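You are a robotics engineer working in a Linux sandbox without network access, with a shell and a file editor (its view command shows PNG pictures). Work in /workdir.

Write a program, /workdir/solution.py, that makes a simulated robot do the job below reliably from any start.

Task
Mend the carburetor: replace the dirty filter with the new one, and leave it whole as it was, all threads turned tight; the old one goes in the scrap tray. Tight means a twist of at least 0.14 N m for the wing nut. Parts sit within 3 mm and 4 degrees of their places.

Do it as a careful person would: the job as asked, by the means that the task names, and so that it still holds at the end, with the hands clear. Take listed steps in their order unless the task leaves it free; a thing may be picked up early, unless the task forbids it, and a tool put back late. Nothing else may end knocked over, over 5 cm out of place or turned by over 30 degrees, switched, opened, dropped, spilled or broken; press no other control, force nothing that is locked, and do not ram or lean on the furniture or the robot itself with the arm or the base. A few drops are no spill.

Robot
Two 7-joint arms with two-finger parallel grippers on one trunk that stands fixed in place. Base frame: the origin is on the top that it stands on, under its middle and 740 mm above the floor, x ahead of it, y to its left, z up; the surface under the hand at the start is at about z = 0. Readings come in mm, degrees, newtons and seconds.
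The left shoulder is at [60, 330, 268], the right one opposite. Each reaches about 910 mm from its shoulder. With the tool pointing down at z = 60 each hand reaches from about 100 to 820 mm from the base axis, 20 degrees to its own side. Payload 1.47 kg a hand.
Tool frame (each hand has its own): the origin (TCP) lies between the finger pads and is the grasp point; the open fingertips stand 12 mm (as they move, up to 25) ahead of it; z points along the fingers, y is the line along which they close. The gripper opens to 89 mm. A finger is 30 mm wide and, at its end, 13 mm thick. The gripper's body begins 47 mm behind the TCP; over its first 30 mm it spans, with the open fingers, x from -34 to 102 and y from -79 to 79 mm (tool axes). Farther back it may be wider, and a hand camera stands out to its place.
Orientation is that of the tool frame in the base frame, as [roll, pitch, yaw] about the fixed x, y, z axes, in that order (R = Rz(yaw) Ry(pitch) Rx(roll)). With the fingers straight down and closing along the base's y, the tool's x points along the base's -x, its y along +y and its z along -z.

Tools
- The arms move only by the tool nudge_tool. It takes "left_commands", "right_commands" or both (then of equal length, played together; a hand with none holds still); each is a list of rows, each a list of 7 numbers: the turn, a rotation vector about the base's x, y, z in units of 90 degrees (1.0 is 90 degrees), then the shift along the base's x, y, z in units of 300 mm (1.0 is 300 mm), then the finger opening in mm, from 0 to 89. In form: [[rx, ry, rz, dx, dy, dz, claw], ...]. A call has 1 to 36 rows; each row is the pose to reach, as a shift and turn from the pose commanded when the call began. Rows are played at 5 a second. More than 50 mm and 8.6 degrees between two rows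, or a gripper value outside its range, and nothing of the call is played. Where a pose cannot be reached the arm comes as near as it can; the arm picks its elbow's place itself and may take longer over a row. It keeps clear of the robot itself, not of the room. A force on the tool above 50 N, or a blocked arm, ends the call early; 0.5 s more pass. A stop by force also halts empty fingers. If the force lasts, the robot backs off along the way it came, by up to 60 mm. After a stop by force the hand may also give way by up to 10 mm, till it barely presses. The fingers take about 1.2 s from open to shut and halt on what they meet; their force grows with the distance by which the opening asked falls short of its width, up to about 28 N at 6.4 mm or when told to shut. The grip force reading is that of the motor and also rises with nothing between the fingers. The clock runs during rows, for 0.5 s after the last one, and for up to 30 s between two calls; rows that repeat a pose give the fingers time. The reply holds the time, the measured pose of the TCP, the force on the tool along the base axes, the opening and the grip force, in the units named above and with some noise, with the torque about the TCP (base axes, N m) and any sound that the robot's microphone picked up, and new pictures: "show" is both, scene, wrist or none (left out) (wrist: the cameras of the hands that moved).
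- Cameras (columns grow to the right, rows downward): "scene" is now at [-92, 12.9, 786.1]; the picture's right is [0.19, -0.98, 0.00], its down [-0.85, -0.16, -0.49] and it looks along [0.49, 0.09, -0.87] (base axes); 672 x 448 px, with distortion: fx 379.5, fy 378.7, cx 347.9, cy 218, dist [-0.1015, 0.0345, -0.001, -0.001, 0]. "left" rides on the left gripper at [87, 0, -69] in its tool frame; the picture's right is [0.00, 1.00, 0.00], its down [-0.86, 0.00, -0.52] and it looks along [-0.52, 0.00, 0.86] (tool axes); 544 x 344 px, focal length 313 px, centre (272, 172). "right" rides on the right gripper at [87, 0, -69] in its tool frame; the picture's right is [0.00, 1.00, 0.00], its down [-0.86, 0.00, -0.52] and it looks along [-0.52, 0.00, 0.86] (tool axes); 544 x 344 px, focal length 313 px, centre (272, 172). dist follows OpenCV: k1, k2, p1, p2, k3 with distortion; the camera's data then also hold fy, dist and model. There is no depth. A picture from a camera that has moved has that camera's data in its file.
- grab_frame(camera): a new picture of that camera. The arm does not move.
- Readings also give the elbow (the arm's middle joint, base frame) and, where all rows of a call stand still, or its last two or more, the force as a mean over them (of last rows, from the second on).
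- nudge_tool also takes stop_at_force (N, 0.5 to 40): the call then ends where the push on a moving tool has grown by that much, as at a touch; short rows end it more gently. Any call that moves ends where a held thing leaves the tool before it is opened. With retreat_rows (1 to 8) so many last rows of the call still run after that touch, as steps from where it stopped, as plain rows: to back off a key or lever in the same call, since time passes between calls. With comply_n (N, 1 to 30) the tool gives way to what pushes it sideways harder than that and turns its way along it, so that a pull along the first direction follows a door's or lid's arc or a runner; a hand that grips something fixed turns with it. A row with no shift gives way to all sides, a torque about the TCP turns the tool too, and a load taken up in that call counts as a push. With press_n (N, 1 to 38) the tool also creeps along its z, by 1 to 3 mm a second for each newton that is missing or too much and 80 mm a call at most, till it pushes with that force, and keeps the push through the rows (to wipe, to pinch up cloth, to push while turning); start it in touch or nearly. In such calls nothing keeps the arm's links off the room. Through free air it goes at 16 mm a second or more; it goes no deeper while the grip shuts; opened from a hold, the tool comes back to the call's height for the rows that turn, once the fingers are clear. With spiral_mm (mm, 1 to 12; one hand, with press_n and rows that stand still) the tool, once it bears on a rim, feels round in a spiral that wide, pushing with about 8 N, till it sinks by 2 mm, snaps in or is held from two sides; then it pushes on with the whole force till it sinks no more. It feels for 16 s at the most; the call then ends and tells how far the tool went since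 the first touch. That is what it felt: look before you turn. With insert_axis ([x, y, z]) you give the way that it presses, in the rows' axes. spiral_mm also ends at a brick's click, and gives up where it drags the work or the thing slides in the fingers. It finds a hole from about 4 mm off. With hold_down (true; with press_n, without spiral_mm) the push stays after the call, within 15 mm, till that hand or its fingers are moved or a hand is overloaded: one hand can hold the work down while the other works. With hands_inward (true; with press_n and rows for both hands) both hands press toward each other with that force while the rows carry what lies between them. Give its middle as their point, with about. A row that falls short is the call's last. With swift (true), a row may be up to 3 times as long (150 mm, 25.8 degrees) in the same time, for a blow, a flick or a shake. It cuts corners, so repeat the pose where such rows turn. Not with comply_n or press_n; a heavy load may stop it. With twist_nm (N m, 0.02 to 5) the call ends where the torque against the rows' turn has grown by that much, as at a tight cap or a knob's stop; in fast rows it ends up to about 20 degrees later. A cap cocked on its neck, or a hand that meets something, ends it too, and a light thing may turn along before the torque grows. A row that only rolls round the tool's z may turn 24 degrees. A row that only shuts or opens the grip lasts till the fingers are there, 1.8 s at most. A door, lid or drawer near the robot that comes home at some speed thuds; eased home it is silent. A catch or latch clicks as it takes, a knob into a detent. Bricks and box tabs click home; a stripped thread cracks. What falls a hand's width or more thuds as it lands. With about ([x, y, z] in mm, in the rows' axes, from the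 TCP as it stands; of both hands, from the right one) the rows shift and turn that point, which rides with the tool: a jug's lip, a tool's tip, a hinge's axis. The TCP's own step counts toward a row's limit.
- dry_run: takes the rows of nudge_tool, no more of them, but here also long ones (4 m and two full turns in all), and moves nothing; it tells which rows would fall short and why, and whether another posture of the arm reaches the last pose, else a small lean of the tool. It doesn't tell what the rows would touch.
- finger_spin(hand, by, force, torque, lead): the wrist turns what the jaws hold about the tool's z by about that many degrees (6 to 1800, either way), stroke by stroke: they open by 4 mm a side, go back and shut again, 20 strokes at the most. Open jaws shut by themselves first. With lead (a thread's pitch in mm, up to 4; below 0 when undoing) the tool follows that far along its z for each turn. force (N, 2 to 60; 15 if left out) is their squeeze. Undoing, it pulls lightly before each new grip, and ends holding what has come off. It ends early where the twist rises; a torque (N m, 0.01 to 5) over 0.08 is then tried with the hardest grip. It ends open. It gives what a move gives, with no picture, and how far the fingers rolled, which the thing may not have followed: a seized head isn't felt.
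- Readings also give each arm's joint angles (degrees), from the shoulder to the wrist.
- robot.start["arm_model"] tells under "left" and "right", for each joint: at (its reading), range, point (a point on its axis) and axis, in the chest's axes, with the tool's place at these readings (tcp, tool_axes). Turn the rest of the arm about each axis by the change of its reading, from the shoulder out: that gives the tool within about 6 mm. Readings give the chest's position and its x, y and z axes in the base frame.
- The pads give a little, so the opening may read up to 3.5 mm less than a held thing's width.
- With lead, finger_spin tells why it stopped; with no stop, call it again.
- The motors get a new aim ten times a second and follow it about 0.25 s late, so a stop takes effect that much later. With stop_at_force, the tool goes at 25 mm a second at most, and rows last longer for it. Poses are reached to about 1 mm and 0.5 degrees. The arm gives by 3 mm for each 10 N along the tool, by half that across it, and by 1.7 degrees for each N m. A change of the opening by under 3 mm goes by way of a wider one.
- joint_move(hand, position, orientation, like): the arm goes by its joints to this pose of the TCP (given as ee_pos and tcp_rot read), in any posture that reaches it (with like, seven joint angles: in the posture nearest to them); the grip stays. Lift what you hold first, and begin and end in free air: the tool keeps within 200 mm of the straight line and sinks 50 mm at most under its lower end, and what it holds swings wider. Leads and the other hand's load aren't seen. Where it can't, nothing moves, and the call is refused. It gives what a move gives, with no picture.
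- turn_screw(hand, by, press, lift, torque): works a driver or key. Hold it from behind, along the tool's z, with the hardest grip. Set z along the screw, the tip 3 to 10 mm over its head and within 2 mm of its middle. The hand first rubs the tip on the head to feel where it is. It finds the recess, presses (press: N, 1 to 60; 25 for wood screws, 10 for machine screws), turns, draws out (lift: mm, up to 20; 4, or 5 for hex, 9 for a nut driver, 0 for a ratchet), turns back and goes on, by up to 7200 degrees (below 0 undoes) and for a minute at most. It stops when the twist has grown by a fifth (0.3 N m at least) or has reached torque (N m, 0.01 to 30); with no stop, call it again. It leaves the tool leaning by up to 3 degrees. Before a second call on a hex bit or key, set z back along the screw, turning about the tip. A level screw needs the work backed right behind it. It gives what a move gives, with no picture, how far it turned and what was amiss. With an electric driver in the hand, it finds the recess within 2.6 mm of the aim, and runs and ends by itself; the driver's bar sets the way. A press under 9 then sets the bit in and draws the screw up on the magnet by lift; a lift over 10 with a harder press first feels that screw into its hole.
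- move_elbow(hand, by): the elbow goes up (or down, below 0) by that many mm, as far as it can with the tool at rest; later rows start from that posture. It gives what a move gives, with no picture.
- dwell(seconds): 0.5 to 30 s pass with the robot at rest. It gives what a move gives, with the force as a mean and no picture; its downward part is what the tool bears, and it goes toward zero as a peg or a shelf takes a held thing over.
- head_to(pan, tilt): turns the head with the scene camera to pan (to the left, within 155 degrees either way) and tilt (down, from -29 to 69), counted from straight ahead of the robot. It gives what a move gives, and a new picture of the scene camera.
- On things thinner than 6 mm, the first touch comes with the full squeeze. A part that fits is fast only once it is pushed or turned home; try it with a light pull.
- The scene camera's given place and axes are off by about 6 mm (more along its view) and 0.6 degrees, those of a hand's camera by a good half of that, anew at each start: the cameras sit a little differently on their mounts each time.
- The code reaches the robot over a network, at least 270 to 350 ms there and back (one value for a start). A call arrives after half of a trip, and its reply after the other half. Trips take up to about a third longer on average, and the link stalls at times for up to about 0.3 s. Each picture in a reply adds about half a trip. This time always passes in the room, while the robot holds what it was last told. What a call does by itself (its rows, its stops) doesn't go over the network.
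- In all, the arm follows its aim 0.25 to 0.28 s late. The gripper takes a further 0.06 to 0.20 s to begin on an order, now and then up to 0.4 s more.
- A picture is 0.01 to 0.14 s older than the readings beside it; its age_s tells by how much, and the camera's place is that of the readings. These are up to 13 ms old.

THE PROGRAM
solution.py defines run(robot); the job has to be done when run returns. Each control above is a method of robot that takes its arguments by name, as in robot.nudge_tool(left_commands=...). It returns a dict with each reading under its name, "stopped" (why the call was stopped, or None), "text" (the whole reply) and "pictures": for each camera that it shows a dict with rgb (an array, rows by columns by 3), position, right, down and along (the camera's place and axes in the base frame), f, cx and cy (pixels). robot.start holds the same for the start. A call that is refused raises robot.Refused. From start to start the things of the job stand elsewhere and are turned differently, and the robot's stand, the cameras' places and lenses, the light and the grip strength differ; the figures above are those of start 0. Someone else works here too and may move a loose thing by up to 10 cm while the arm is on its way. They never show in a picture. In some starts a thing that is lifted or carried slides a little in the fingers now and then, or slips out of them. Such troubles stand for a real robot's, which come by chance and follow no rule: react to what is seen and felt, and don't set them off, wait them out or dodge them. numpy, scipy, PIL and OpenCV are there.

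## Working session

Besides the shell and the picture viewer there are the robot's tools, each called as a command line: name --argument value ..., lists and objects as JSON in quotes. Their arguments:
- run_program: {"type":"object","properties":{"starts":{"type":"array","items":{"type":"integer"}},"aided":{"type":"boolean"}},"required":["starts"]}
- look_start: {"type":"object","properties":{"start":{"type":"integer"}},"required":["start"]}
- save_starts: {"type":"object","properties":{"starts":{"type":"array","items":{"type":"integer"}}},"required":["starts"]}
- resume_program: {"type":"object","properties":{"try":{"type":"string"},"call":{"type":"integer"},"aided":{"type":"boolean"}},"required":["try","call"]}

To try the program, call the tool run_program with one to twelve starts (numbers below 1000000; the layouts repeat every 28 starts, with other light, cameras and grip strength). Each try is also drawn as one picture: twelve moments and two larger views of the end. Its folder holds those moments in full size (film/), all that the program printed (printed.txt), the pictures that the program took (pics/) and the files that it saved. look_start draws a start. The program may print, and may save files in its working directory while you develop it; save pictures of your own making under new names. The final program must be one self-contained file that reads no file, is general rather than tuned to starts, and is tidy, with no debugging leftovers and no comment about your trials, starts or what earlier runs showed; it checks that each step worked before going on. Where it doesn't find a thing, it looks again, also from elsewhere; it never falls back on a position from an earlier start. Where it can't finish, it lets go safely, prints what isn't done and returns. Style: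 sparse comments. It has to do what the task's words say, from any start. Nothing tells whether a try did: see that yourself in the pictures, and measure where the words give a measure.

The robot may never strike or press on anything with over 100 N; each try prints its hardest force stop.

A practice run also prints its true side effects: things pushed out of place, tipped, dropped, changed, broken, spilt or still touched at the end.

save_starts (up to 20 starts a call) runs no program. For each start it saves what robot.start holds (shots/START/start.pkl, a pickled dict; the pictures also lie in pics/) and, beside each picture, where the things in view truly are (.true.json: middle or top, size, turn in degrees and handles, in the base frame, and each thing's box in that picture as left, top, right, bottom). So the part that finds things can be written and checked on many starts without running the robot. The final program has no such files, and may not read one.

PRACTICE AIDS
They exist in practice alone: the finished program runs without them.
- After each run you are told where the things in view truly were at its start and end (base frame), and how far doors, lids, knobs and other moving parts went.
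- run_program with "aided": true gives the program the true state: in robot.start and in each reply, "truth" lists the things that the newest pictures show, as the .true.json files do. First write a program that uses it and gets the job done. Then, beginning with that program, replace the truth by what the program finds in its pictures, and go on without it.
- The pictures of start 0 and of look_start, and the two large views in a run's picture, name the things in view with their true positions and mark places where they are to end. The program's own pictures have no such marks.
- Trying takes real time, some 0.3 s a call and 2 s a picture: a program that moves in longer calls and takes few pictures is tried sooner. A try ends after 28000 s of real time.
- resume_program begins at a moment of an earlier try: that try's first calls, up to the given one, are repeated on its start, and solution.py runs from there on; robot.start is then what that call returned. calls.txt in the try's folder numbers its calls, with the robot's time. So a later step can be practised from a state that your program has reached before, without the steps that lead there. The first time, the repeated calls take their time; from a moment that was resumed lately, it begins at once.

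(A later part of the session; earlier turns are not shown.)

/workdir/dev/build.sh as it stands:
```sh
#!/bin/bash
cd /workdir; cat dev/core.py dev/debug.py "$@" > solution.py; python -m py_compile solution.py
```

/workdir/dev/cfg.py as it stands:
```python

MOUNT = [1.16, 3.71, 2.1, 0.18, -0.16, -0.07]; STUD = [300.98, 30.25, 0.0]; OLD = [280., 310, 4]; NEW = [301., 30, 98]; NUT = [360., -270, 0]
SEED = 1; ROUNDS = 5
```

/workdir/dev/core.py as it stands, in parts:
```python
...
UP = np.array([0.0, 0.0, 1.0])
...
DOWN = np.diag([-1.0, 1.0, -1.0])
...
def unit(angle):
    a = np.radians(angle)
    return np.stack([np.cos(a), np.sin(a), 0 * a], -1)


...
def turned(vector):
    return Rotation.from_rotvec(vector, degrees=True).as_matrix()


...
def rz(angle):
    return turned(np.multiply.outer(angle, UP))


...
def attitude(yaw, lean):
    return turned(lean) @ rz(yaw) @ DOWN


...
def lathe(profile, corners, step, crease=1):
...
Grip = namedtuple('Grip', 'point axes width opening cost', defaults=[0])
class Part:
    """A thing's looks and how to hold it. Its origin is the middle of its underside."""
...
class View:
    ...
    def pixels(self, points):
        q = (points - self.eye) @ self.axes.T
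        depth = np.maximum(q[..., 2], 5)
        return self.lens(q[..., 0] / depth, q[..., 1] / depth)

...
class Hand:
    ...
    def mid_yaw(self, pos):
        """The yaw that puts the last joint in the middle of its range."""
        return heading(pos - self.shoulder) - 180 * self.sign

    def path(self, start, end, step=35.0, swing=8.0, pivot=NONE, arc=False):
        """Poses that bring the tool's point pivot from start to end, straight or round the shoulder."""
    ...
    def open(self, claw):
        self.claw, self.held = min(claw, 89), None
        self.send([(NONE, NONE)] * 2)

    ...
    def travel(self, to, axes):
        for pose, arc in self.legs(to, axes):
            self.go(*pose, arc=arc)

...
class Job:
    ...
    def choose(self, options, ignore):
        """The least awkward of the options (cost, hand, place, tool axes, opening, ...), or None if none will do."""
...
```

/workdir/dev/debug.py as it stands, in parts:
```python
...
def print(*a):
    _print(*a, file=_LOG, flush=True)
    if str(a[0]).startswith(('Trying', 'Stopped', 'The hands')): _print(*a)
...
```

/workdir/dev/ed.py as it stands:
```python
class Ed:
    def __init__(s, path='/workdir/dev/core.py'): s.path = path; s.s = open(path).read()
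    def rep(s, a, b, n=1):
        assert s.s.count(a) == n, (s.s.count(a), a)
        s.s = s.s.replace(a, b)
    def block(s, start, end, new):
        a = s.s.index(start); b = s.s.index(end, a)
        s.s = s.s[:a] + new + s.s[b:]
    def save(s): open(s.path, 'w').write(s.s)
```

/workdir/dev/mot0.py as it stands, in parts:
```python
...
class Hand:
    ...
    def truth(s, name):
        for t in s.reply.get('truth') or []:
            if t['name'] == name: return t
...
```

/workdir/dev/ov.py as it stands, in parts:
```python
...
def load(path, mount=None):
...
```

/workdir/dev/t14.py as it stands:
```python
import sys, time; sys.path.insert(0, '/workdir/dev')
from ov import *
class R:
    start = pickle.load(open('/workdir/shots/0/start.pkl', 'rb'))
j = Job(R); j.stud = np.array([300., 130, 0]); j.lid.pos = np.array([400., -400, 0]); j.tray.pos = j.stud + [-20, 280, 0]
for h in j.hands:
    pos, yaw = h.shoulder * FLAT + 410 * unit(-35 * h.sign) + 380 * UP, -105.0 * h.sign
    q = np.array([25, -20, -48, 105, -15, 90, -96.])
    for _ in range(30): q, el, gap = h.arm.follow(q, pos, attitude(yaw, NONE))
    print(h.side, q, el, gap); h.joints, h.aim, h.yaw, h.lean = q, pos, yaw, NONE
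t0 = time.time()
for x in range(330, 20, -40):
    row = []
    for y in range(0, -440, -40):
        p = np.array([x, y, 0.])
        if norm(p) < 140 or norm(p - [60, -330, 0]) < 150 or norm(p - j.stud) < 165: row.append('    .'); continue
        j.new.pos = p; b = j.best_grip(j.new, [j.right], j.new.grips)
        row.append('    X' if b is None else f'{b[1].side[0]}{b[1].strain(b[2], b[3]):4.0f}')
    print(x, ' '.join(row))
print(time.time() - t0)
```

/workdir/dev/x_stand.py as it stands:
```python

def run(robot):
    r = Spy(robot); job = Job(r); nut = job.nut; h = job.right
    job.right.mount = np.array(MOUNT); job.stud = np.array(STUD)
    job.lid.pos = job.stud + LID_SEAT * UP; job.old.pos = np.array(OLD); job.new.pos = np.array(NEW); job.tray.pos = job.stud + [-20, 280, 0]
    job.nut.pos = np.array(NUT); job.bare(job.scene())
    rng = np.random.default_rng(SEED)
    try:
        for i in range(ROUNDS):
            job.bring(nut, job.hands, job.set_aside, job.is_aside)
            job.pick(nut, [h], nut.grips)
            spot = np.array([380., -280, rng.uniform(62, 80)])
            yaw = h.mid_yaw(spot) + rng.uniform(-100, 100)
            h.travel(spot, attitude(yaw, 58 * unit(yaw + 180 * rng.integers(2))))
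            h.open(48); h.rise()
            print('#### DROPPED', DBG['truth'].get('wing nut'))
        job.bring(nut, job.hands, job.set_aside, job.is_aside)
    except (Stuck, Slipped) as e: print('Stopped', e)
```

```bash
cd /workdir; python - <<'EOF'
import sys; sys.path.insert(0, 'dev')
from ed import Ed
e = Ed(); rep, block = e.rep, e.block
block("    grips = [Grip(69.3", "    return Part(name, [lathe(profile, range", '''    grips = [Grip(69.3 * unit(a) + 46 * UP, turned(lean * unit(a)) @ rz(a + side) @ DOWN, 21, 52, 12 * abs(lean))
             for a in range(0, 360, 15) for side in (-90, 90) for lean in (0, -20, 20)]
''')
e.save()
x = Ed('/workdir/dev/x_stand.py')
x.block("            yaw = h.mid_yaw", "            h.open(48)", '''            yaw = h.mid_yaw(spot) - 100
            h.travel(spot, attitude(yaw, 58 * unit(yaw - 90) ) @ rz(rng.uniform(55, 100)))
''')
x.save()
EOF
python dev/t14.py | tail -n 7; dev/build.sh dev/cfg.py dev/x_stand.py; python - <<'EOF'
import sys; sys.path.insert(0, '/workdir/dev')
from core import *
print(np.cross(-unit(30), UP), unit(30 - 90), unit(30+90))
EOF
```

```text
250     . r   1 r   0 r   0 r  18 r  78 r 157 r 258 r  67 r  67 r  48
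210     . r  25 r   0 r  13 r  91 r 223 r 127 r 207 r 262 r 328 r 180
170 r   0 r   0 r   1 r  56 r 202 r 147     .     .     .     .     .
130     .     . r  10 r 135 r  70     .     .     .     .     .     .
90     .     .     . r  18 r 141     .     .     .     .     .     .
50     .     .     .     . r 181     .     .     .     .     .     .
65.99454665184021
[-0.5        0.8660254  0.       ] [ 0.5       -0.8660254 -0.       ] [-0.5        0.8660254  0.       ]
```

```bash
cd /workdir; python - <<'EOF'
import sys; sys.path.insert(0, 'dev')
from ed import Ed
x = Ed('/workdir/dev/x_stand.py')
x.block("            yaw = h.mid_yaw", "            h.open(48)", '''            opts = [(rng.uniform(0, 100), h, spot, attitude(yaw, s * 60 * unit(yaw + rng.uniform(-25, 25))), 48) for yaw in h.mid_yaw(spot) + np.arange(-150, 151, 15) for s in (-1, 1)]
            h.travel(*job.choose(opts, nut)[2:4])
''')
x.rep("[380., -280, rng.uniform(62, 80)]", "[400., -280, rng.uniform(50, 80)]")
x.save()
EOF
dev/build.sh dev/cfg.py dev/x_stand.py
```

```text
(no output)
```

resume_program --try "021_start45" --call 207 --aided true

```text
start 45: the program crashed; ended at 522 s after 57 calls; force stops 0; side effects: none; picture: runs/024_start45/film.png
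truly, at the start (base frame, mm): new filter middle [354.0, -144.0, 25.0], turned 41.0 degrees; air cleaner top middle [300.0, 30.0, 159.0], turned 90.0 degrees; wing nut middle [300.0, 30.0, 184.0], turned 90.0 degrees; dirty filter middle [300.0, 30.0, 123.0], turned 90.0 degrees; air scrap top [280.0, 310.0, 4.0], turned 90.0 degrees; scrap tray middle [280.0, 310.0, 18.0], turned 90.0 degrees
truly, at the end (base frame, mm): new filter middle [301.0, 30.0, 123.0], turned 40.0 degrees; air cleaner top middle [301.0, 30.0, 159.0], turned 86.0 degrees; wing nut middle [431.0, -370.0, 11.0], turned -170.0 degrees; dirty filter middle [280.0, 309.0, 29.0], turned -106.0 degrees; air scrap top [280.0, 310.0, 4.0], turned 90.0 degrees
Traceback (most recent call last):
  File "solution.py", line 1251, in run
    job.bring(nut, job.hands, job.set_aside, job.is_aside)
    ~~~~~~~~~^^^^^^^^^^^^^^^^^^^^^^^^^^^^^^^^^^^^^^^^^^^^^
  File "solution.py", line 942, in bring
    self.find(part, hands)
    ~~~~~~~~~^^^^^^^^^^^^^
  File "solution.py", line 1205, in w
    try: out = fn(self, *a, **k)
               ~~^^^^^^^^^^^^^^^
  File "solution.py", line 699, in find
    view = self.hover(guess, hands, yaws)
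  File "solution.py", line 692, in hover
    hand.travel(pos, axes)
    ~~~~~~~~~~~^^^^^^^^^^^
  File "solution.py", line 1228, in _travel2
    _travel(self, to, axes)
    ~~~~~~~^^^^^^^^^^^^^^^^
  File "solution.py", line 495, in travel
    self.go(*pose, arc=arc)
    ~~~~~~~^^^^^^^^^^^^^^^^
  File "solution.py", line 482, in go
    stopped = self.move(*args, **options)
  File "solution.py", line 466, in move
    stopped = self.send(rows + rows[-1:], **options)
  File "solution.py", line 443, in send
    stopped = self.read(self.robot.nudge_tool(**{self.side + '_commands': rows}, **options))
                        ~~~~~~~~~~~~~~~~~~~~~^^^^^^^^^^^^^^^^^^^^^^^^^^^^^^^^^^^^^^^^^^^^^^
  File "solution.py", line 1177, in call
    r = fn(**kw)
Refused: row 1 steps farther than a row can; nothing moved
```

```bash
cd /workdir; grep -E "^####|^find|^Trying|^Stopped|^lower|^track|ELBOW|leant|heard|RAISED|pred" runs/024_start45/log.txt | cut -c1-170
```

```text
   pred 0 el -7 vs -7 dq [ 2  0 -2  0 -1  0  1]
find  wing nut [ 459.2 -278.3    0. ] yaw -97 tilt 0.0 e0.73 c1.00 s1.00 TRUE [458.0, -279.0, 10.0] yaw -97.0 tilt 0 err [ 1.2  0.7 -0.5]
   pred 0 el 120 vs 119 dq [ 2  0 -2  0  0  0  0]
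track 1.1 wing nut [ 458.2 -278.6    0. ] yaw -97 tilt 0.0 e0.82 c1.00 s1.00 TRUE [458.0, -279.0, 10.0] yaw -97.0 tilt 0 err [ 0.2  0.4 -0.5]
   pred 0 el 284 vs 284 dq [-1  0  1  0 -1  0  0]
#### DROPPED {'name': 'wing nut', 'centre': [376.0, -281.0, 10.0], 'size': [38.0, 14.0, 19.0], 'yaw': -142.0, 'tilt': 0, 'foot_top_z': [0.0, 19.0]}
   pred 0 el -9 vs -9 dq [-1  0  1  0  0  0  0]
find  wing nut [ 377.1 -279.7   -0. ] yaw -142 tilt 0.0 e0.71 c0.97 s1.00 TRUE [376.0, -281.0, 10.0] yaw -142.0 tilt 0 err [ 1.1  1.3 -0.5]
   pred 11 el 48 vs 48 dq [ 1  0 -1  0 -1  0  1]
track 0.5 wing nut [ 376.8 -280.1   -0. ] yaw -142 tilt 0.0 e0.84 c1.00 s1.00 TRUE [376.0, -281.0, 10.0] yaw -142.0 tilt 0 err [ 0.8  0.9 -0.5]
   pred 0 el 234 vs 230 dq [ 4  4 -5  0  2  4 -1]
#### DROPPED {'name': 'wing nut', 'centre': [401.0, -256.0, 10.0], 'size': [38.0, 14.0, 19.0], 'yaw': -171.0, 'tilt': 0, 'foot_top_z': [0.0, 19.0]}
   pred 0 el 53 vs 50 dq [0 0 0 0 0 0 0]
find  wing nut [ 403.7 -255.2    0. ] yaw -172 tilt 0.0 e0.73 c1.00 s1.00 TRUE [401.0, -256.0, 10.0] yaw -171.0 tilt 0 err [ 2.7  0.8 -0.5]
   pred 0 el 78 vs 76 dq [0 0 0 0 0 0 0]
track 1.0 wing nut [ 402.7 -254.9    0. ] yaw -172 tilt 0.0 e0.82 c1.00 s1.00 TRUE [401.0, -256.0, 10.0] yaw -171.0 tilt 0 err [ 1.7  1.1 -0.5]
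   pred 0 el 144 vs 142 dq [0 0 0 0 0 0 0]
#### DROPPED {'name': 'wing nut', 'centre': [431.0, -370.0, 11.0], 'size': [38.0, 14.0, 19.0], 'yaw': -170.0, 'tilt': 50, 'foot_top_z': [-9.0, 32.0]}
   pred 0 el 51 vs 49 dq [ 1  0 -1  0  0  0  0]
   pred 0 el 292 vs 291 dq [ 0  0 -1  0  1  0  0]
find RAISED Refused('row 1 steps farther than a row can; nothing moved')
```

```bash
cd /workdir; tail -n 12 runs/024_start45/log.txt | cut -c1-230; python - <<'EOF'
import sys, glob; sys.path.insert(0, '/workdir/dev')
from ov import *
fs = sorted(glob.glob('/workdir/runs/024_start45/*_right.pkl'))
v = load(fs[-2]); t = v.truth['wing nut']; print(t)
x, y = v.pixels(np.array(t['centre'])); x, y = int(x), int(y)
cv2.imwrite('/workdir/dev/v.png', cv2.resize(np.ascontiguousarray(v.picture['rgb'][max(0,y-40):y+40, max(0,x-40):x+40, ::-1]), None, fx=6, fy=6, interpolation=cv2.INTER_CUBIC))
EOF
```

```text
  . l joint 0  [395.6, 565.2, 380.2] a105 l0 w 79.3 F [ 0.4 -0.1  0.3] Mz -0.01 j3 -48 j7 -96 el 10 t 508.3
  . r nudge 3  [493.1, -349.4, 320.2] a-150 l0 w 80.1 F [-0.4  0.1 -0.3] Mz 0.0 j3 -22 j7 -29 el 65 t 509.7
  . r joint 0  [395.4, -564.8, 379.9] a-105 l0 w 80.1 F [ 0.  -0.5  0.1] Mz -0.03 j3 -46 j7 -97 el 15 t 512.1
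  pic 10 scene
  search wing nut [   2.1 -316.1    7.3] t90 e0.60 c1.00 s1.00 sc0.14 | [   1.9 -316.2    7.3] t90 e0.61 c1.00 s1.00 sc0.14 | [-126.   386.1   11.3] t120 e0.58 c1.00 s1.00 sc0.13 0.6s
  pic 11 scene
  search wing nut [ 753.8 -300.5    7.3] t90 e0.64 c1.00 s1.00 sc0.14 | [-80.  -13.2  11.3] t120 e0.65 c1.00 s1.00 sc0.14 | [29.2  0.2 11.3] t120 e0.54 c1.00 s1.00 sc0.14 0.6s
  . r nudge 15  [712.8, -260.0, 258.8] a-45 l0 w 80.1 F [-0.1  0.   0.5] Mz -0.02 j3 -33 j7 -138 el 291 t 520.9
   pred 0 el 292 vs 291 dq [ 0  0 -1  0  1  0  0]
  pic 12 right
  search wing nut [ 735.9 -458.8   11.3] t120 e0.36 c1.00 s1.00 sc0.09 | [ 885.5 -411.8    0. ] t0 e0.33 c1.00 s1.00 sc0.09 | [ 723.5 -456.1    7.3] t90 e0.32 c1.00 s1.00 sc0.09 0.5s
find RAISED Refused('row 1 steps farther than a row can; nothing moved')
{'name': 'wing nut', 'centre': [431.0, -370.0, 11.0], 'size': [38.0, 14.0, 19.0], 'yaw': -170.0, 'tilt': 50, 'foot_top_z': [-9.0, 32.0]}
```

View /workdir/dev/v.png

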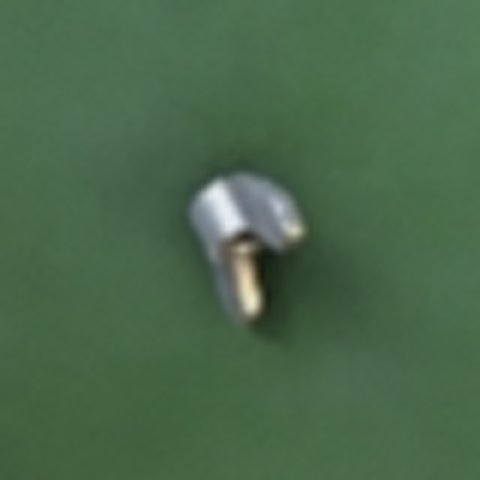

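```bash
cd /workdir && wc -l dev/core.py dev/debug.py && sed -n 1,420p dev/core.py
```

```text
 1154 dev/core.py
   84 dev/debug.py
 1238 total
"""Change the carburetor's air filter. Millimetres and degrees, base frame."""
import itertools
import math
from collections import namedtuple

import cv2
import numpy as np
from scipy.optimize import least_squares
from scipy.spatial.transform import Rotation

UP = np.array([0.0, 0.0, 1.0])
FLAT = np.array([1.0, 1.0, 0.0])
NONE = np.zeros(3)
LEVEL = np.eye(3)
DOWN = np.diag([-1.0, 1.0, -1.0])
RNG = np.random.default_rng(0)

# Heights of the carburetor's seats and of the tray's floor above the bench.
PAN, LID_SEAT, NUT_SEAT, STUD_TOP, TRAY_FLOOR = 98.0, 143.0, 174.0, 183.0, 4.0
PITCH = 1.25
NUT_GRIP, NUT_OPENING = 27.5, 48
SOLID = -1000
CAMERA = np.array([87.0, 0.0, -69.0])
TRAVEL = 260.0
ELBOW_LIMIT = -108.0


class Slipped(Exception):
    """This attempt went wrong; the part has to be looked for again."""


class Stuck(Exception):
    """The job cannot go on."""


# ---------------------------------------------------------------- geometry

def norm(v):
    return np.linalg.norm(v, axis=-1)


def unit(angle):
    a = np.radians(angle)
    return np.stack([np.cos(a), np.sin(a), 0 * a], -1)


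def heading(v):
    return math.degrees(math.atan2(v[1], v[0]))


def near(angle, to, period=360):
    return to + (angle - to + period / 2) % period - period / 2


def ramp(x, zero, one):
    return np.clip((x - zero) / (one - zero), 0, 1)


def turned(vector):
    return Rotation.from_rotvec(vector, degrees=True).as_matrix()


def rotvec(turn):
    return Rotation.from_matrix(turn).as_rotvec(degrees=True)


def rz(angle):
    return turned(np.multiply.outer(angle, UP))


def lean_of(axis):
    """The turn vector that tips the vertical onto this axis."""
    side = np.cross(UP, axis)
    return side / (norm(side) + 1e-12) * math.degrees(math.acos(np.clip(axis[2], -1, 1)))


def attitude(yaw, lean):
    return turned(lean) @ rz(yaw) @ DOWN


def yaw_and_lean(axes, about):
    lean = lean_of(-axes[:, 2])
    return near(heading(turned(-lean) @ -axes[:, 0]), about), lean


def grid(centre, reach, step, first=LEVEL[0], second=LEVEL[1]):
    a, b = np.meshgrid(*[np.arange(-reach, reach + step / 2, step)] * 2)
    return centre + np.outer(a, first) + np.outer(b, second)


def circle(radius, z, count=24):
    return radius * unit(np.arange(count) * 360 / count) + z * UP


def freedom(shifts=(), turns=()):
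    return np.array([np.r_[s, NONE] for s in shifts] + [np.r_[NONE, t] for t in turns])


# ---------------------------------------------------------------- parts
# An edge sample is a point, a tangent, the normals of the two faces, and 1 if it also shows as a crease.

def normals_of(outline):
    side = np.roll(outline, -1, 0) - outline
    return np.c_[side[:, 1], -side[:, 0]] / norm(side)[:, None]


def lathe(profile, corners, step, crease=1):
    normals = normals_of(np.array(profile, float))
    rows = []
    for i in corners:
        r, z = profile[i]
        for out in circle(1, 0, round(2 * math.pi * r / step)):
            faces = [n[0] * out + n[1] * UP for n in (normals[i - 1], normals[i])]
            rows.append(np.r_[r * out + z * UP, np.cross(UP, out), faces[0], faces[1], crease])
    return np.array(rows)


def prism(outline, low, high, step, sides, corners, crease=1, axes=LEVEL):
    outline = np.array(outline, float)
    normals = np.c_[normals_of(outline), np.zeros(len(outline))]
    lines = [(np.r_[outline[i], low], np.r_[outline[i], high], normals[i - 1], normals[i]) for i in corners]
    lines += [(np.r_[outline[i], z], np.r_[outline[(i + 1) % len(outline)], z], normals[i], end)
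              for i in sides for z, end in ((low, -UP), (high, UP))]
    rows = []
    for a, b, n1, n2 in lines:
        count = max(1, round(norm(b - a) / step))
        for f in (np.arange(count) + 0.5) / count:
            rows.append(np.r_[(np.array([a + f * (b - a), (b - a) / norm(b - a), n1, n2]) @ axes).ravel(), crease])
    return np.array(rows)


Grip = namedtuple('Grip', 'point axes width opening cost', defaults=[0])


class Part:
    """A thing's looks and how to hold it. Its origin is the middle of its underside."""

    def __init__(self, name, edges, tone, face, colour, rings, grips=()):
        self.name, self.edges, self.tone = name, np.vstack(edges).astype(np.float32), tone
        self.face, self.colour = np.array(face, np.float32), colour
        self.rings = rings      # its bulk, as inner radius, outer radius and top
        self.radius, self.height = np.max(rings, 0)[1:]
        self.grips = grips
        self.pos, self.turn = None, LEVEL

    @property
    def tilt(self):
        return norm(lean_of(self.turn[:, 2]))

    def lowest(self, pos, turn):
        return pos[2] + (self.edges[:, :3] @ turn[2]).min()


def make_lid():
    profile = [(0, 0), (86, 0), (86, 5), (83.1, 7.3), (24, 15), (22.5, 28.6), (20.2, 31), (0, 31)]
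    grips = [Grip(40 * UP, rz(a) @ DOWN, 44.5, 75) for a in range(0, 360, 15)]
    return Part('lid', [lathe(profile, (1, 2, 3), 5), lathe(profile, (5, 6), 2.5)], 'any',
                np.vstack([circle(74, 8), circle(40, 13, 12)]), 'grey',
                [(SOLID, 86, 9), (SOLID, 55, 13), (SOLID, 23, 31)], grips)


def make_filter(name, tone, colour, profile, crease):
    grips = [Grip(69.3 * unit(a) + 46 * UP, turned(lean * unit(a)) @ rz(a + side) @ DOWN, 21, 52, 12 * abs(lean))
             for a in range(0, 360, 15) for side in (-90, 90) for lean in (0, -20, 20)]
    return Part(name, [lathe(profile, range(len(profile)), 4, crease)], tone,
                circle(69.5, 49.6, 40), colour, [(59, 80, 50)], grips)


def make_nut():
    wing = [(7.5, 3.5), (13.8, 5.9), (18.8, 12.8), (17.7, 18.8), (12, 19), (6.2, 10.7)]
    edges = [lathe([(3.2, 0), (7.3, 0), (7.3, 10), (3.2, 10)], (1, 2, 3), 1.2),
             prism(circle(7.3, 0, 20)[:, :2], 0, 10, 1.2, (), range(20), 0)]
    edges += [prism(wing, -1.6, 1.6, 1.2, range(5), range(1, 5), 1, np.array([[s, 0, 0], UP, LEVEL[1]]))
              for s in (-1, 1)]
    face = [(s * x, 0, z) for s in (-1, 1) for x, z in ((5, 9), (9, 9), (12, 12), (15, 12), (15, 16))]
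    return Part('wing nut', edges, 'any', face, 'grey', [(SOLID, 19, 19)],
                [Grip(NUT_GRIP * UP, rz(a) @ DOWN, 14.5, NUT_OPENING) for a in (0, 180)])


def make_tray():
    rim = prism(115 * np.array([(1, 1), (-1, 1), (-1, -1), (1, -1)]), 0, 35, 6, range(4), (), 0)
    return Part('scrap tray', [rim], 'yellow', grid(TRAY_FLOOR * UP, 90, 36), 'yellow',
                [(111, 116, 35), (SOLID, 116, TRAY_FLOOR)])


# ---------------------------------------------------------------- seeing

class View:
    def __init__(self, picture, mount=np.zeros(6), hidden=()):
        self.picture = picture
        self.focal = picture['f'], picture.get('fy', picture['f'])
        self.centre = picture['cx'] - 0.5, picture['cy'] - 0.5
        self.dist = np.array(picture.get('dist', np.zeros(5)), float)
        self.rgb = cv2.GaussianBlur(picture['rgb'].astype(np.float32), (0, 0), 0.6)
        self.remount(mount)
        self.clear = np.zeros(self.rgb.shape[:2], np.float32)
        self.clear[2:-2, 2:-2] = 1
        for solid in hidden:
            cv2.fillConvexPoly(self.clear, cv2.convexHull(np.stack(self.pixels(solid), -1).astype(np.int32)), 0)
        self.maps = {}

    def remount(self, error):
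        axes = np.array([self.picture[k] for k in ('right', 'down', 'along')], float)
        self.eye = self.picture['position'] + error[:3] @ axes
        self.axes = turned(-error[3:]) @ axes

    def lens(self, x, y):
        if self.dist.any():
            k1, k2, p1, p2, k3 = map(float, self.dist)
            r2 = np.minimum(x * x + y * y, 3)
            gain = 1 + r2 * (k1 + r2 * (k2 + r2 * k3))
            x, y = (x * gain + 2 * p1 * x * y + p2 * (r2 + 2 * x * x),
                    y * gain + 2 * p2 * x * y + p1 * (r2 + 2 * y * y))
        return tuple((a * f + c).astype(np.float32) for a, f, c in zip((x, y), self.focal, self.centre))

    def pixels(self, points):
        q = (points - self.eye) @ self.axes.T
        depth = np.maximum(q[..., 2], 5)
        return self.lens(q[..., 0] / depth, q[..., 1] / depth)

    def sample(self, image, points):
        return cv2.remap(image, *(np.atleast_2d(a) for a in self.pixels(points)), cv2.INTER_LINEAR)

    def tone(self, name):
        if name not in self.maps:
            r, g, b = cv2.split(self.rgb)
            red, blue = np.log((r + 6) / (g + 6)), np.log((b + 6) / (g + 6))
            self.maps.update(
                any=np.log(self.rgb + 25) / 1.7,
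                red=(r - g) / 100,
                orange=ramp(red, 0.2, 0.5) * ramp(red - blue, 0.3, 0.6),
                yellow=ramp(red - blue, 0.25, 0.6) * ramp(red, -0.2, 0.05) * ramp(red, 0.55, 0.35),
                grey=ramp(red + blue, -0.5, -0.1) * ramp(red - blue, 0.7, 0.4),
                green=ramp(red + blue, -0.15, -0.35) * ramp(red, 0, -0.15))
        return self.maps[name]

    def field(self, name, blur):
        """Edge strength and doubled edge direction, as two channels."""
        if (name, 0) not in self.maps:
            gx, gy = (np.atleast_3d(cv2.Scharr(self.tone(name), -1, *d, scale=1 / 32)) for d in ((1, 0), (0, 1)))
            field = np.stack([(gy * gy - gx * gx).sum(2), -2 * (gx * gy).sum(2)], -1)
            size = np.sqrt(norm(field)) + 1e-6
            self.maps[name, 0] = field * (self.clear / (size * (size + 0.06)))[..., None]
        if (name, blur) not in self.maps:
            self.maps[name, blur] = cv2.GaussianBlur(self.maps[name, 0], (0, 0), blur)
        return self.maps[name, blur]

    def match(self, part, blur, centres, turns, skip=1):
        """For each pose: how well each edge and face sample agrees with the picture, and how much each counts."""
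        point, tangent, n1, n2, crease = np.split(part.edges[::skip], (3, 6, 9, 12), 1)
        to_camera = (self.axes @ turns).astype(np.float32)
        offset = ((centres - self.eye) @ self.axes.T).astype(np.float32)
        eye = -np.einsum('nij,ni->nj', to_camera, offset)
        facing1, facing2 = (eye @ n.T - (n * point).sum(1) for n in (n1, n2))
        open_on = np.clip(np.minimum(facing1, facing2) * (4 / norm(eye))[:, None], 0, 1)
        shown = (facing1 * facing2 < 0) + open_on * crease.T

        def spin(vectors):
            return (to_camera.reshape(-1, 3) @ vectors.T).reshape(len(centres), 3, -1)

        def flatten(points):
            q = spin(points) + offset[..., None]
            depth = np.maximum(q[:, 2], 5)
            return q[:, 0] / depth, q[:, 1] / depth

        x, y = flatten(point)
        t = spin(tangent)
        tx, ty = t[:, 0] - x * t[:, 2], t[:, 1] - y * t[:, 2]
        length2 = tx * tx + ty * ty + 1e-6
        at, on_face = self.lens(x, y), self.lens(*flatten(part.face))
        field = cv2.remap(self.field(part.tone, blur), *at, cv2.INTER_LINEAR)
        return ((field[..., 0] * (tx * tx - ty * ty) + field[..., 1] * 2 * tx * ty) / length2,
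                shown * np.sqrt(np.minimum(length2, 1)) * cv2.remap(self.clear, *at, cv2.INTER_NEAREST),
                cv2.remap(self.tone(part.colour), *on_face, cv2.INTER_LINEAR),
                cv2.remap(self.clear, *on_face, cv2.INTER_NEAREST))


def score(views, part, blur, centres, turns, skip=1):
    total = np.zeros(len(centres))
    for view in views:
        for i in range(0, len(centres), 500):
            edge, weight, colour, clear = view.match(part, blur, centres[i:i + 500], turns[i:i + 500], skip)
            total[i:i + 500] += (edge * weight).mean(1) * max(1, blur / 2) + 0.08 * ((colour - 0.4) * clear).mean(1)
    return total / len(views)


def climb(views, part, centre, turn, free, blurs):
    """Cross-entropy search. Each row of free is a shift and a turn of one standard deviation."""
    mean, root, pivot = np.zeros(len(free)), np.eye(len(free)), turn[:, 2] * part.height / 2

    def poses(x):
        step = np.atleast_2d(x) @ free
        spin = turned(step[:, 3:])
        return centre + pivot + step[:, :3] - spin @ pivot, spin @ turn

    for blur in np.repeat(blurs, 2 * len(free)):
        x = mean + RNG.standard_normal((20 * len(free), len(free))) @ root.T
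        best = x[np.argsort(-score(views, part, blur, *poses(x)))[:len(x) // 5]]
        spread = 0.6 * (best - mean).T @ (best - mean) / len(best) + 0.4 * root @ root.T
        mean, root = best.mean(0), np.linalg.cholesky(spread + 1e-8 * np.eye(len(free)))
    return tuple(a[0] for a in poses(mean))


class Fit:
    def __init__(self, views, part, pos, turn):
        self.pos, self.turn = pos, turn
        self.score = score(views, part, 0.7, pos[None], turn[None])[0]
        edge, weight, colour, clear = (np.hstack(a) for a in zip(*(
            view.match(part, 0.7, pos[None], turn[None]) for view in views)))
        self.edges = ((edge > 0.2) * weight).sum() / (weight.sum() + 1e-6)
        self.colour = (colour * clear).sum() / (clear.sum() + 1e-6)
        self.seen = clear.mean()

    def good(self, edges=0.6, seen=0.5):
        return self.edges > edges and self.colour > 0.45 and self.seen > seen


def locate(views, part, centres, turns, free, tries=1):
    """Fits reached from the most promising of the given poses, best first."""
    centres = np.atleast_2d(centres)
    turns = np.broadcast_to(turns, (len(centres), 3, 3))
    reach = np.abs(free[:, :3]).max() * views[0].focal[0] / norm(centres.mean(0) - views[0].eye)
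    blurs = [b for b in (8, 4, 2) if b < reach] + [1.2, 0.7]
    promise = score(views, part, blurs[0], centres, turns, 3)
    fits = []
    for _ in range(min(tries, len(centres))):
        i = promise.argmax()
        fits.append(Fit(views, part, *climb(views, part, centres[i], turns[i], free, blurs)))
        alike = (turns * turns[i]).sum((1, 2)) > 2.7
        promise[alike & (norm(centres - centres[i]) < part.radius / 3)] = -np.inf
    return sorted(fits, key=lambda fit: -fit.score)


# ---------------------------------------------------------------- moving

def fingertip(width):
    return math.sqrt(55 ** 2 - (width / 2 - 8.9) ** 2) - 30


def gripper_points(width):
    """Points on the gripper's underside, in the tool frame."""
    tip, y = fingertip(width), width / 2
    finger = [(y, tip), (y + 13, tip), (y + 20, tip - 25), (y + 28, -25), (max(y + 35, 55), -40)]
    return np.vstack([[(x, s * y, z) for x in (-15, 0, 15) for s in (-1, 1) for y, z in finger],
                      [(x, y, z) for x in (50, 80, 110) for y in (-24, 0, 24) for z in (-45, -90)],
                      circle(42, -47, 12), circle(52, -110, 12), circle(55, -200, 12)])


class Arm:
    def __init__(self, model, chest):
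        self.points, self.tcp = np.array(model['point']) + chest, np.array(model['tcp']) + chest
        self.axes, self.tool = np.array(model['axis']), np.array(model['tool_axes']).T
        self.zero, self.range = np.array(model['at']), np.array(model['range'])

    def follow(self, joints, pos, axes):
        """One step toward a pose, the joints moving as little as they can. Also tells the elbow's place and the gap."""
        turn, shift, points, spindles = LEVEL, NONE, [], []
        for point, axis, bend in zip(self.points, self.axes, turned(self.axes * (joints - self.zero)[:, None])):
            points.append(turn @ point + shift)
            spindles.append(turn @ axis)
            turn, shift = turn @ bend, shift + turn @ (point - bend @ point)
        tcp = turn @ self.tcp + shift
        effect = np.hstack([np.radians(np.cross(spindles, tcp - np.array(points))), spindles])
        gap = np.r_[pos - tcp, rotvec(axes @ (turn @ self.tool).T)]
        return joints + effect @ np.linalg.solve(effect.T @ effect + 1e-3 * np.eye(6), gap), points[3], norm(gap)


class Hand:
    def __init__(self, robot, side):
        self.robot, self.side = robot, side
        self.arm = Arm(robot.start['arm_model'][side], robot.start['chest position'])
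        self.sign = 1 if side == 'right' else -1
        self.shoulder = np.array([60.0, -330.0 * self.sign, 268.0])
        self.mount = np.zeros(6)
        self.held = None
        self.read(robot.start)
        self.claw, self.parked = 80, False
        self.adopt(self.mid_yaw(self.pos))

    def read(self, reply):
        self.pos = np.array(reply[self.side + '_ee_pos'], float)
        self.axes = Rotation.from_euler('xyz', reply[self.side + '_tcp_rot'], degrees=True).as_matrix()
        self.width, self.joints = reply[self.side + '_gripper_width'], np.array(reply[self.side + '_joint angles'])
        if self.held:
            self.held.pos, self.held.turn = self.pos + self.axes @ self.offset, self.axes @ self.twist
        return reply['stopped']

    def adopt(self, about):
        """Take the measured pose for the commanded one."""
        self.aim = self.pos
        self.yaw, self.lean = yaw_and_lean(self.axes, about)

    def hold(self, part):
        self.held, self.offset, self.twist = part, (part.pos - self.pos) @ self.axes, self.axes.T @ part.turn

    def mid_yaw(self, pos):
        """The yaw that puts the last joint in the middle of its range."""
        return heading(pos - self.shoulder) - 180 * self.sign

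    def path(self, start, end, step=35.0, swing=8.0, pivot=NONE, arc=False):
        """Poses that bring the tool's point pivot from start to end, straight or round the shoulder."""
        (a, yaw, lean), b = start, end[0]
        spin, tip = end[1] - yaw, end[2] - lean
        out_a, out_b = (a - self.shoulder) * FLAT, (b - self.shoulder) * FLAT
        sweep = near(heading(out_b) - heading(out_a), 0)
        count = max(1, math.ceil(norm(b - a) / step), math.ceil((abs(spin) + norm(tip)) / swing))
        poses = []
        for f in np.arange(1, count + 1) / count:
            point = a + f * (b - a)
            if arc:
                out = (norm(out_a) + f * (norm(out_b) - norm(out_a))) * unit(heading(out_a) + f * sweep)
                point = self.shoulder * FLAT + out + point[2] * UP
            poses.append((point - attitude(yaw + f * spin, lean + f * tip) @ pivot, yaw + f * spin, lean + f * tip))
        return poses

    def legs(self, to, axes):
        """Up, across and down, unless it is only a small correction."""
        yaw, lean = yaw_and_lean(axes, self.mid_yaw(to))
        turn = abs(yaw - self.yaw) + norm(lean - self.lean)
        if norm((to - self.aim) * FLAT) <= 25 and turn <= 20:
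```

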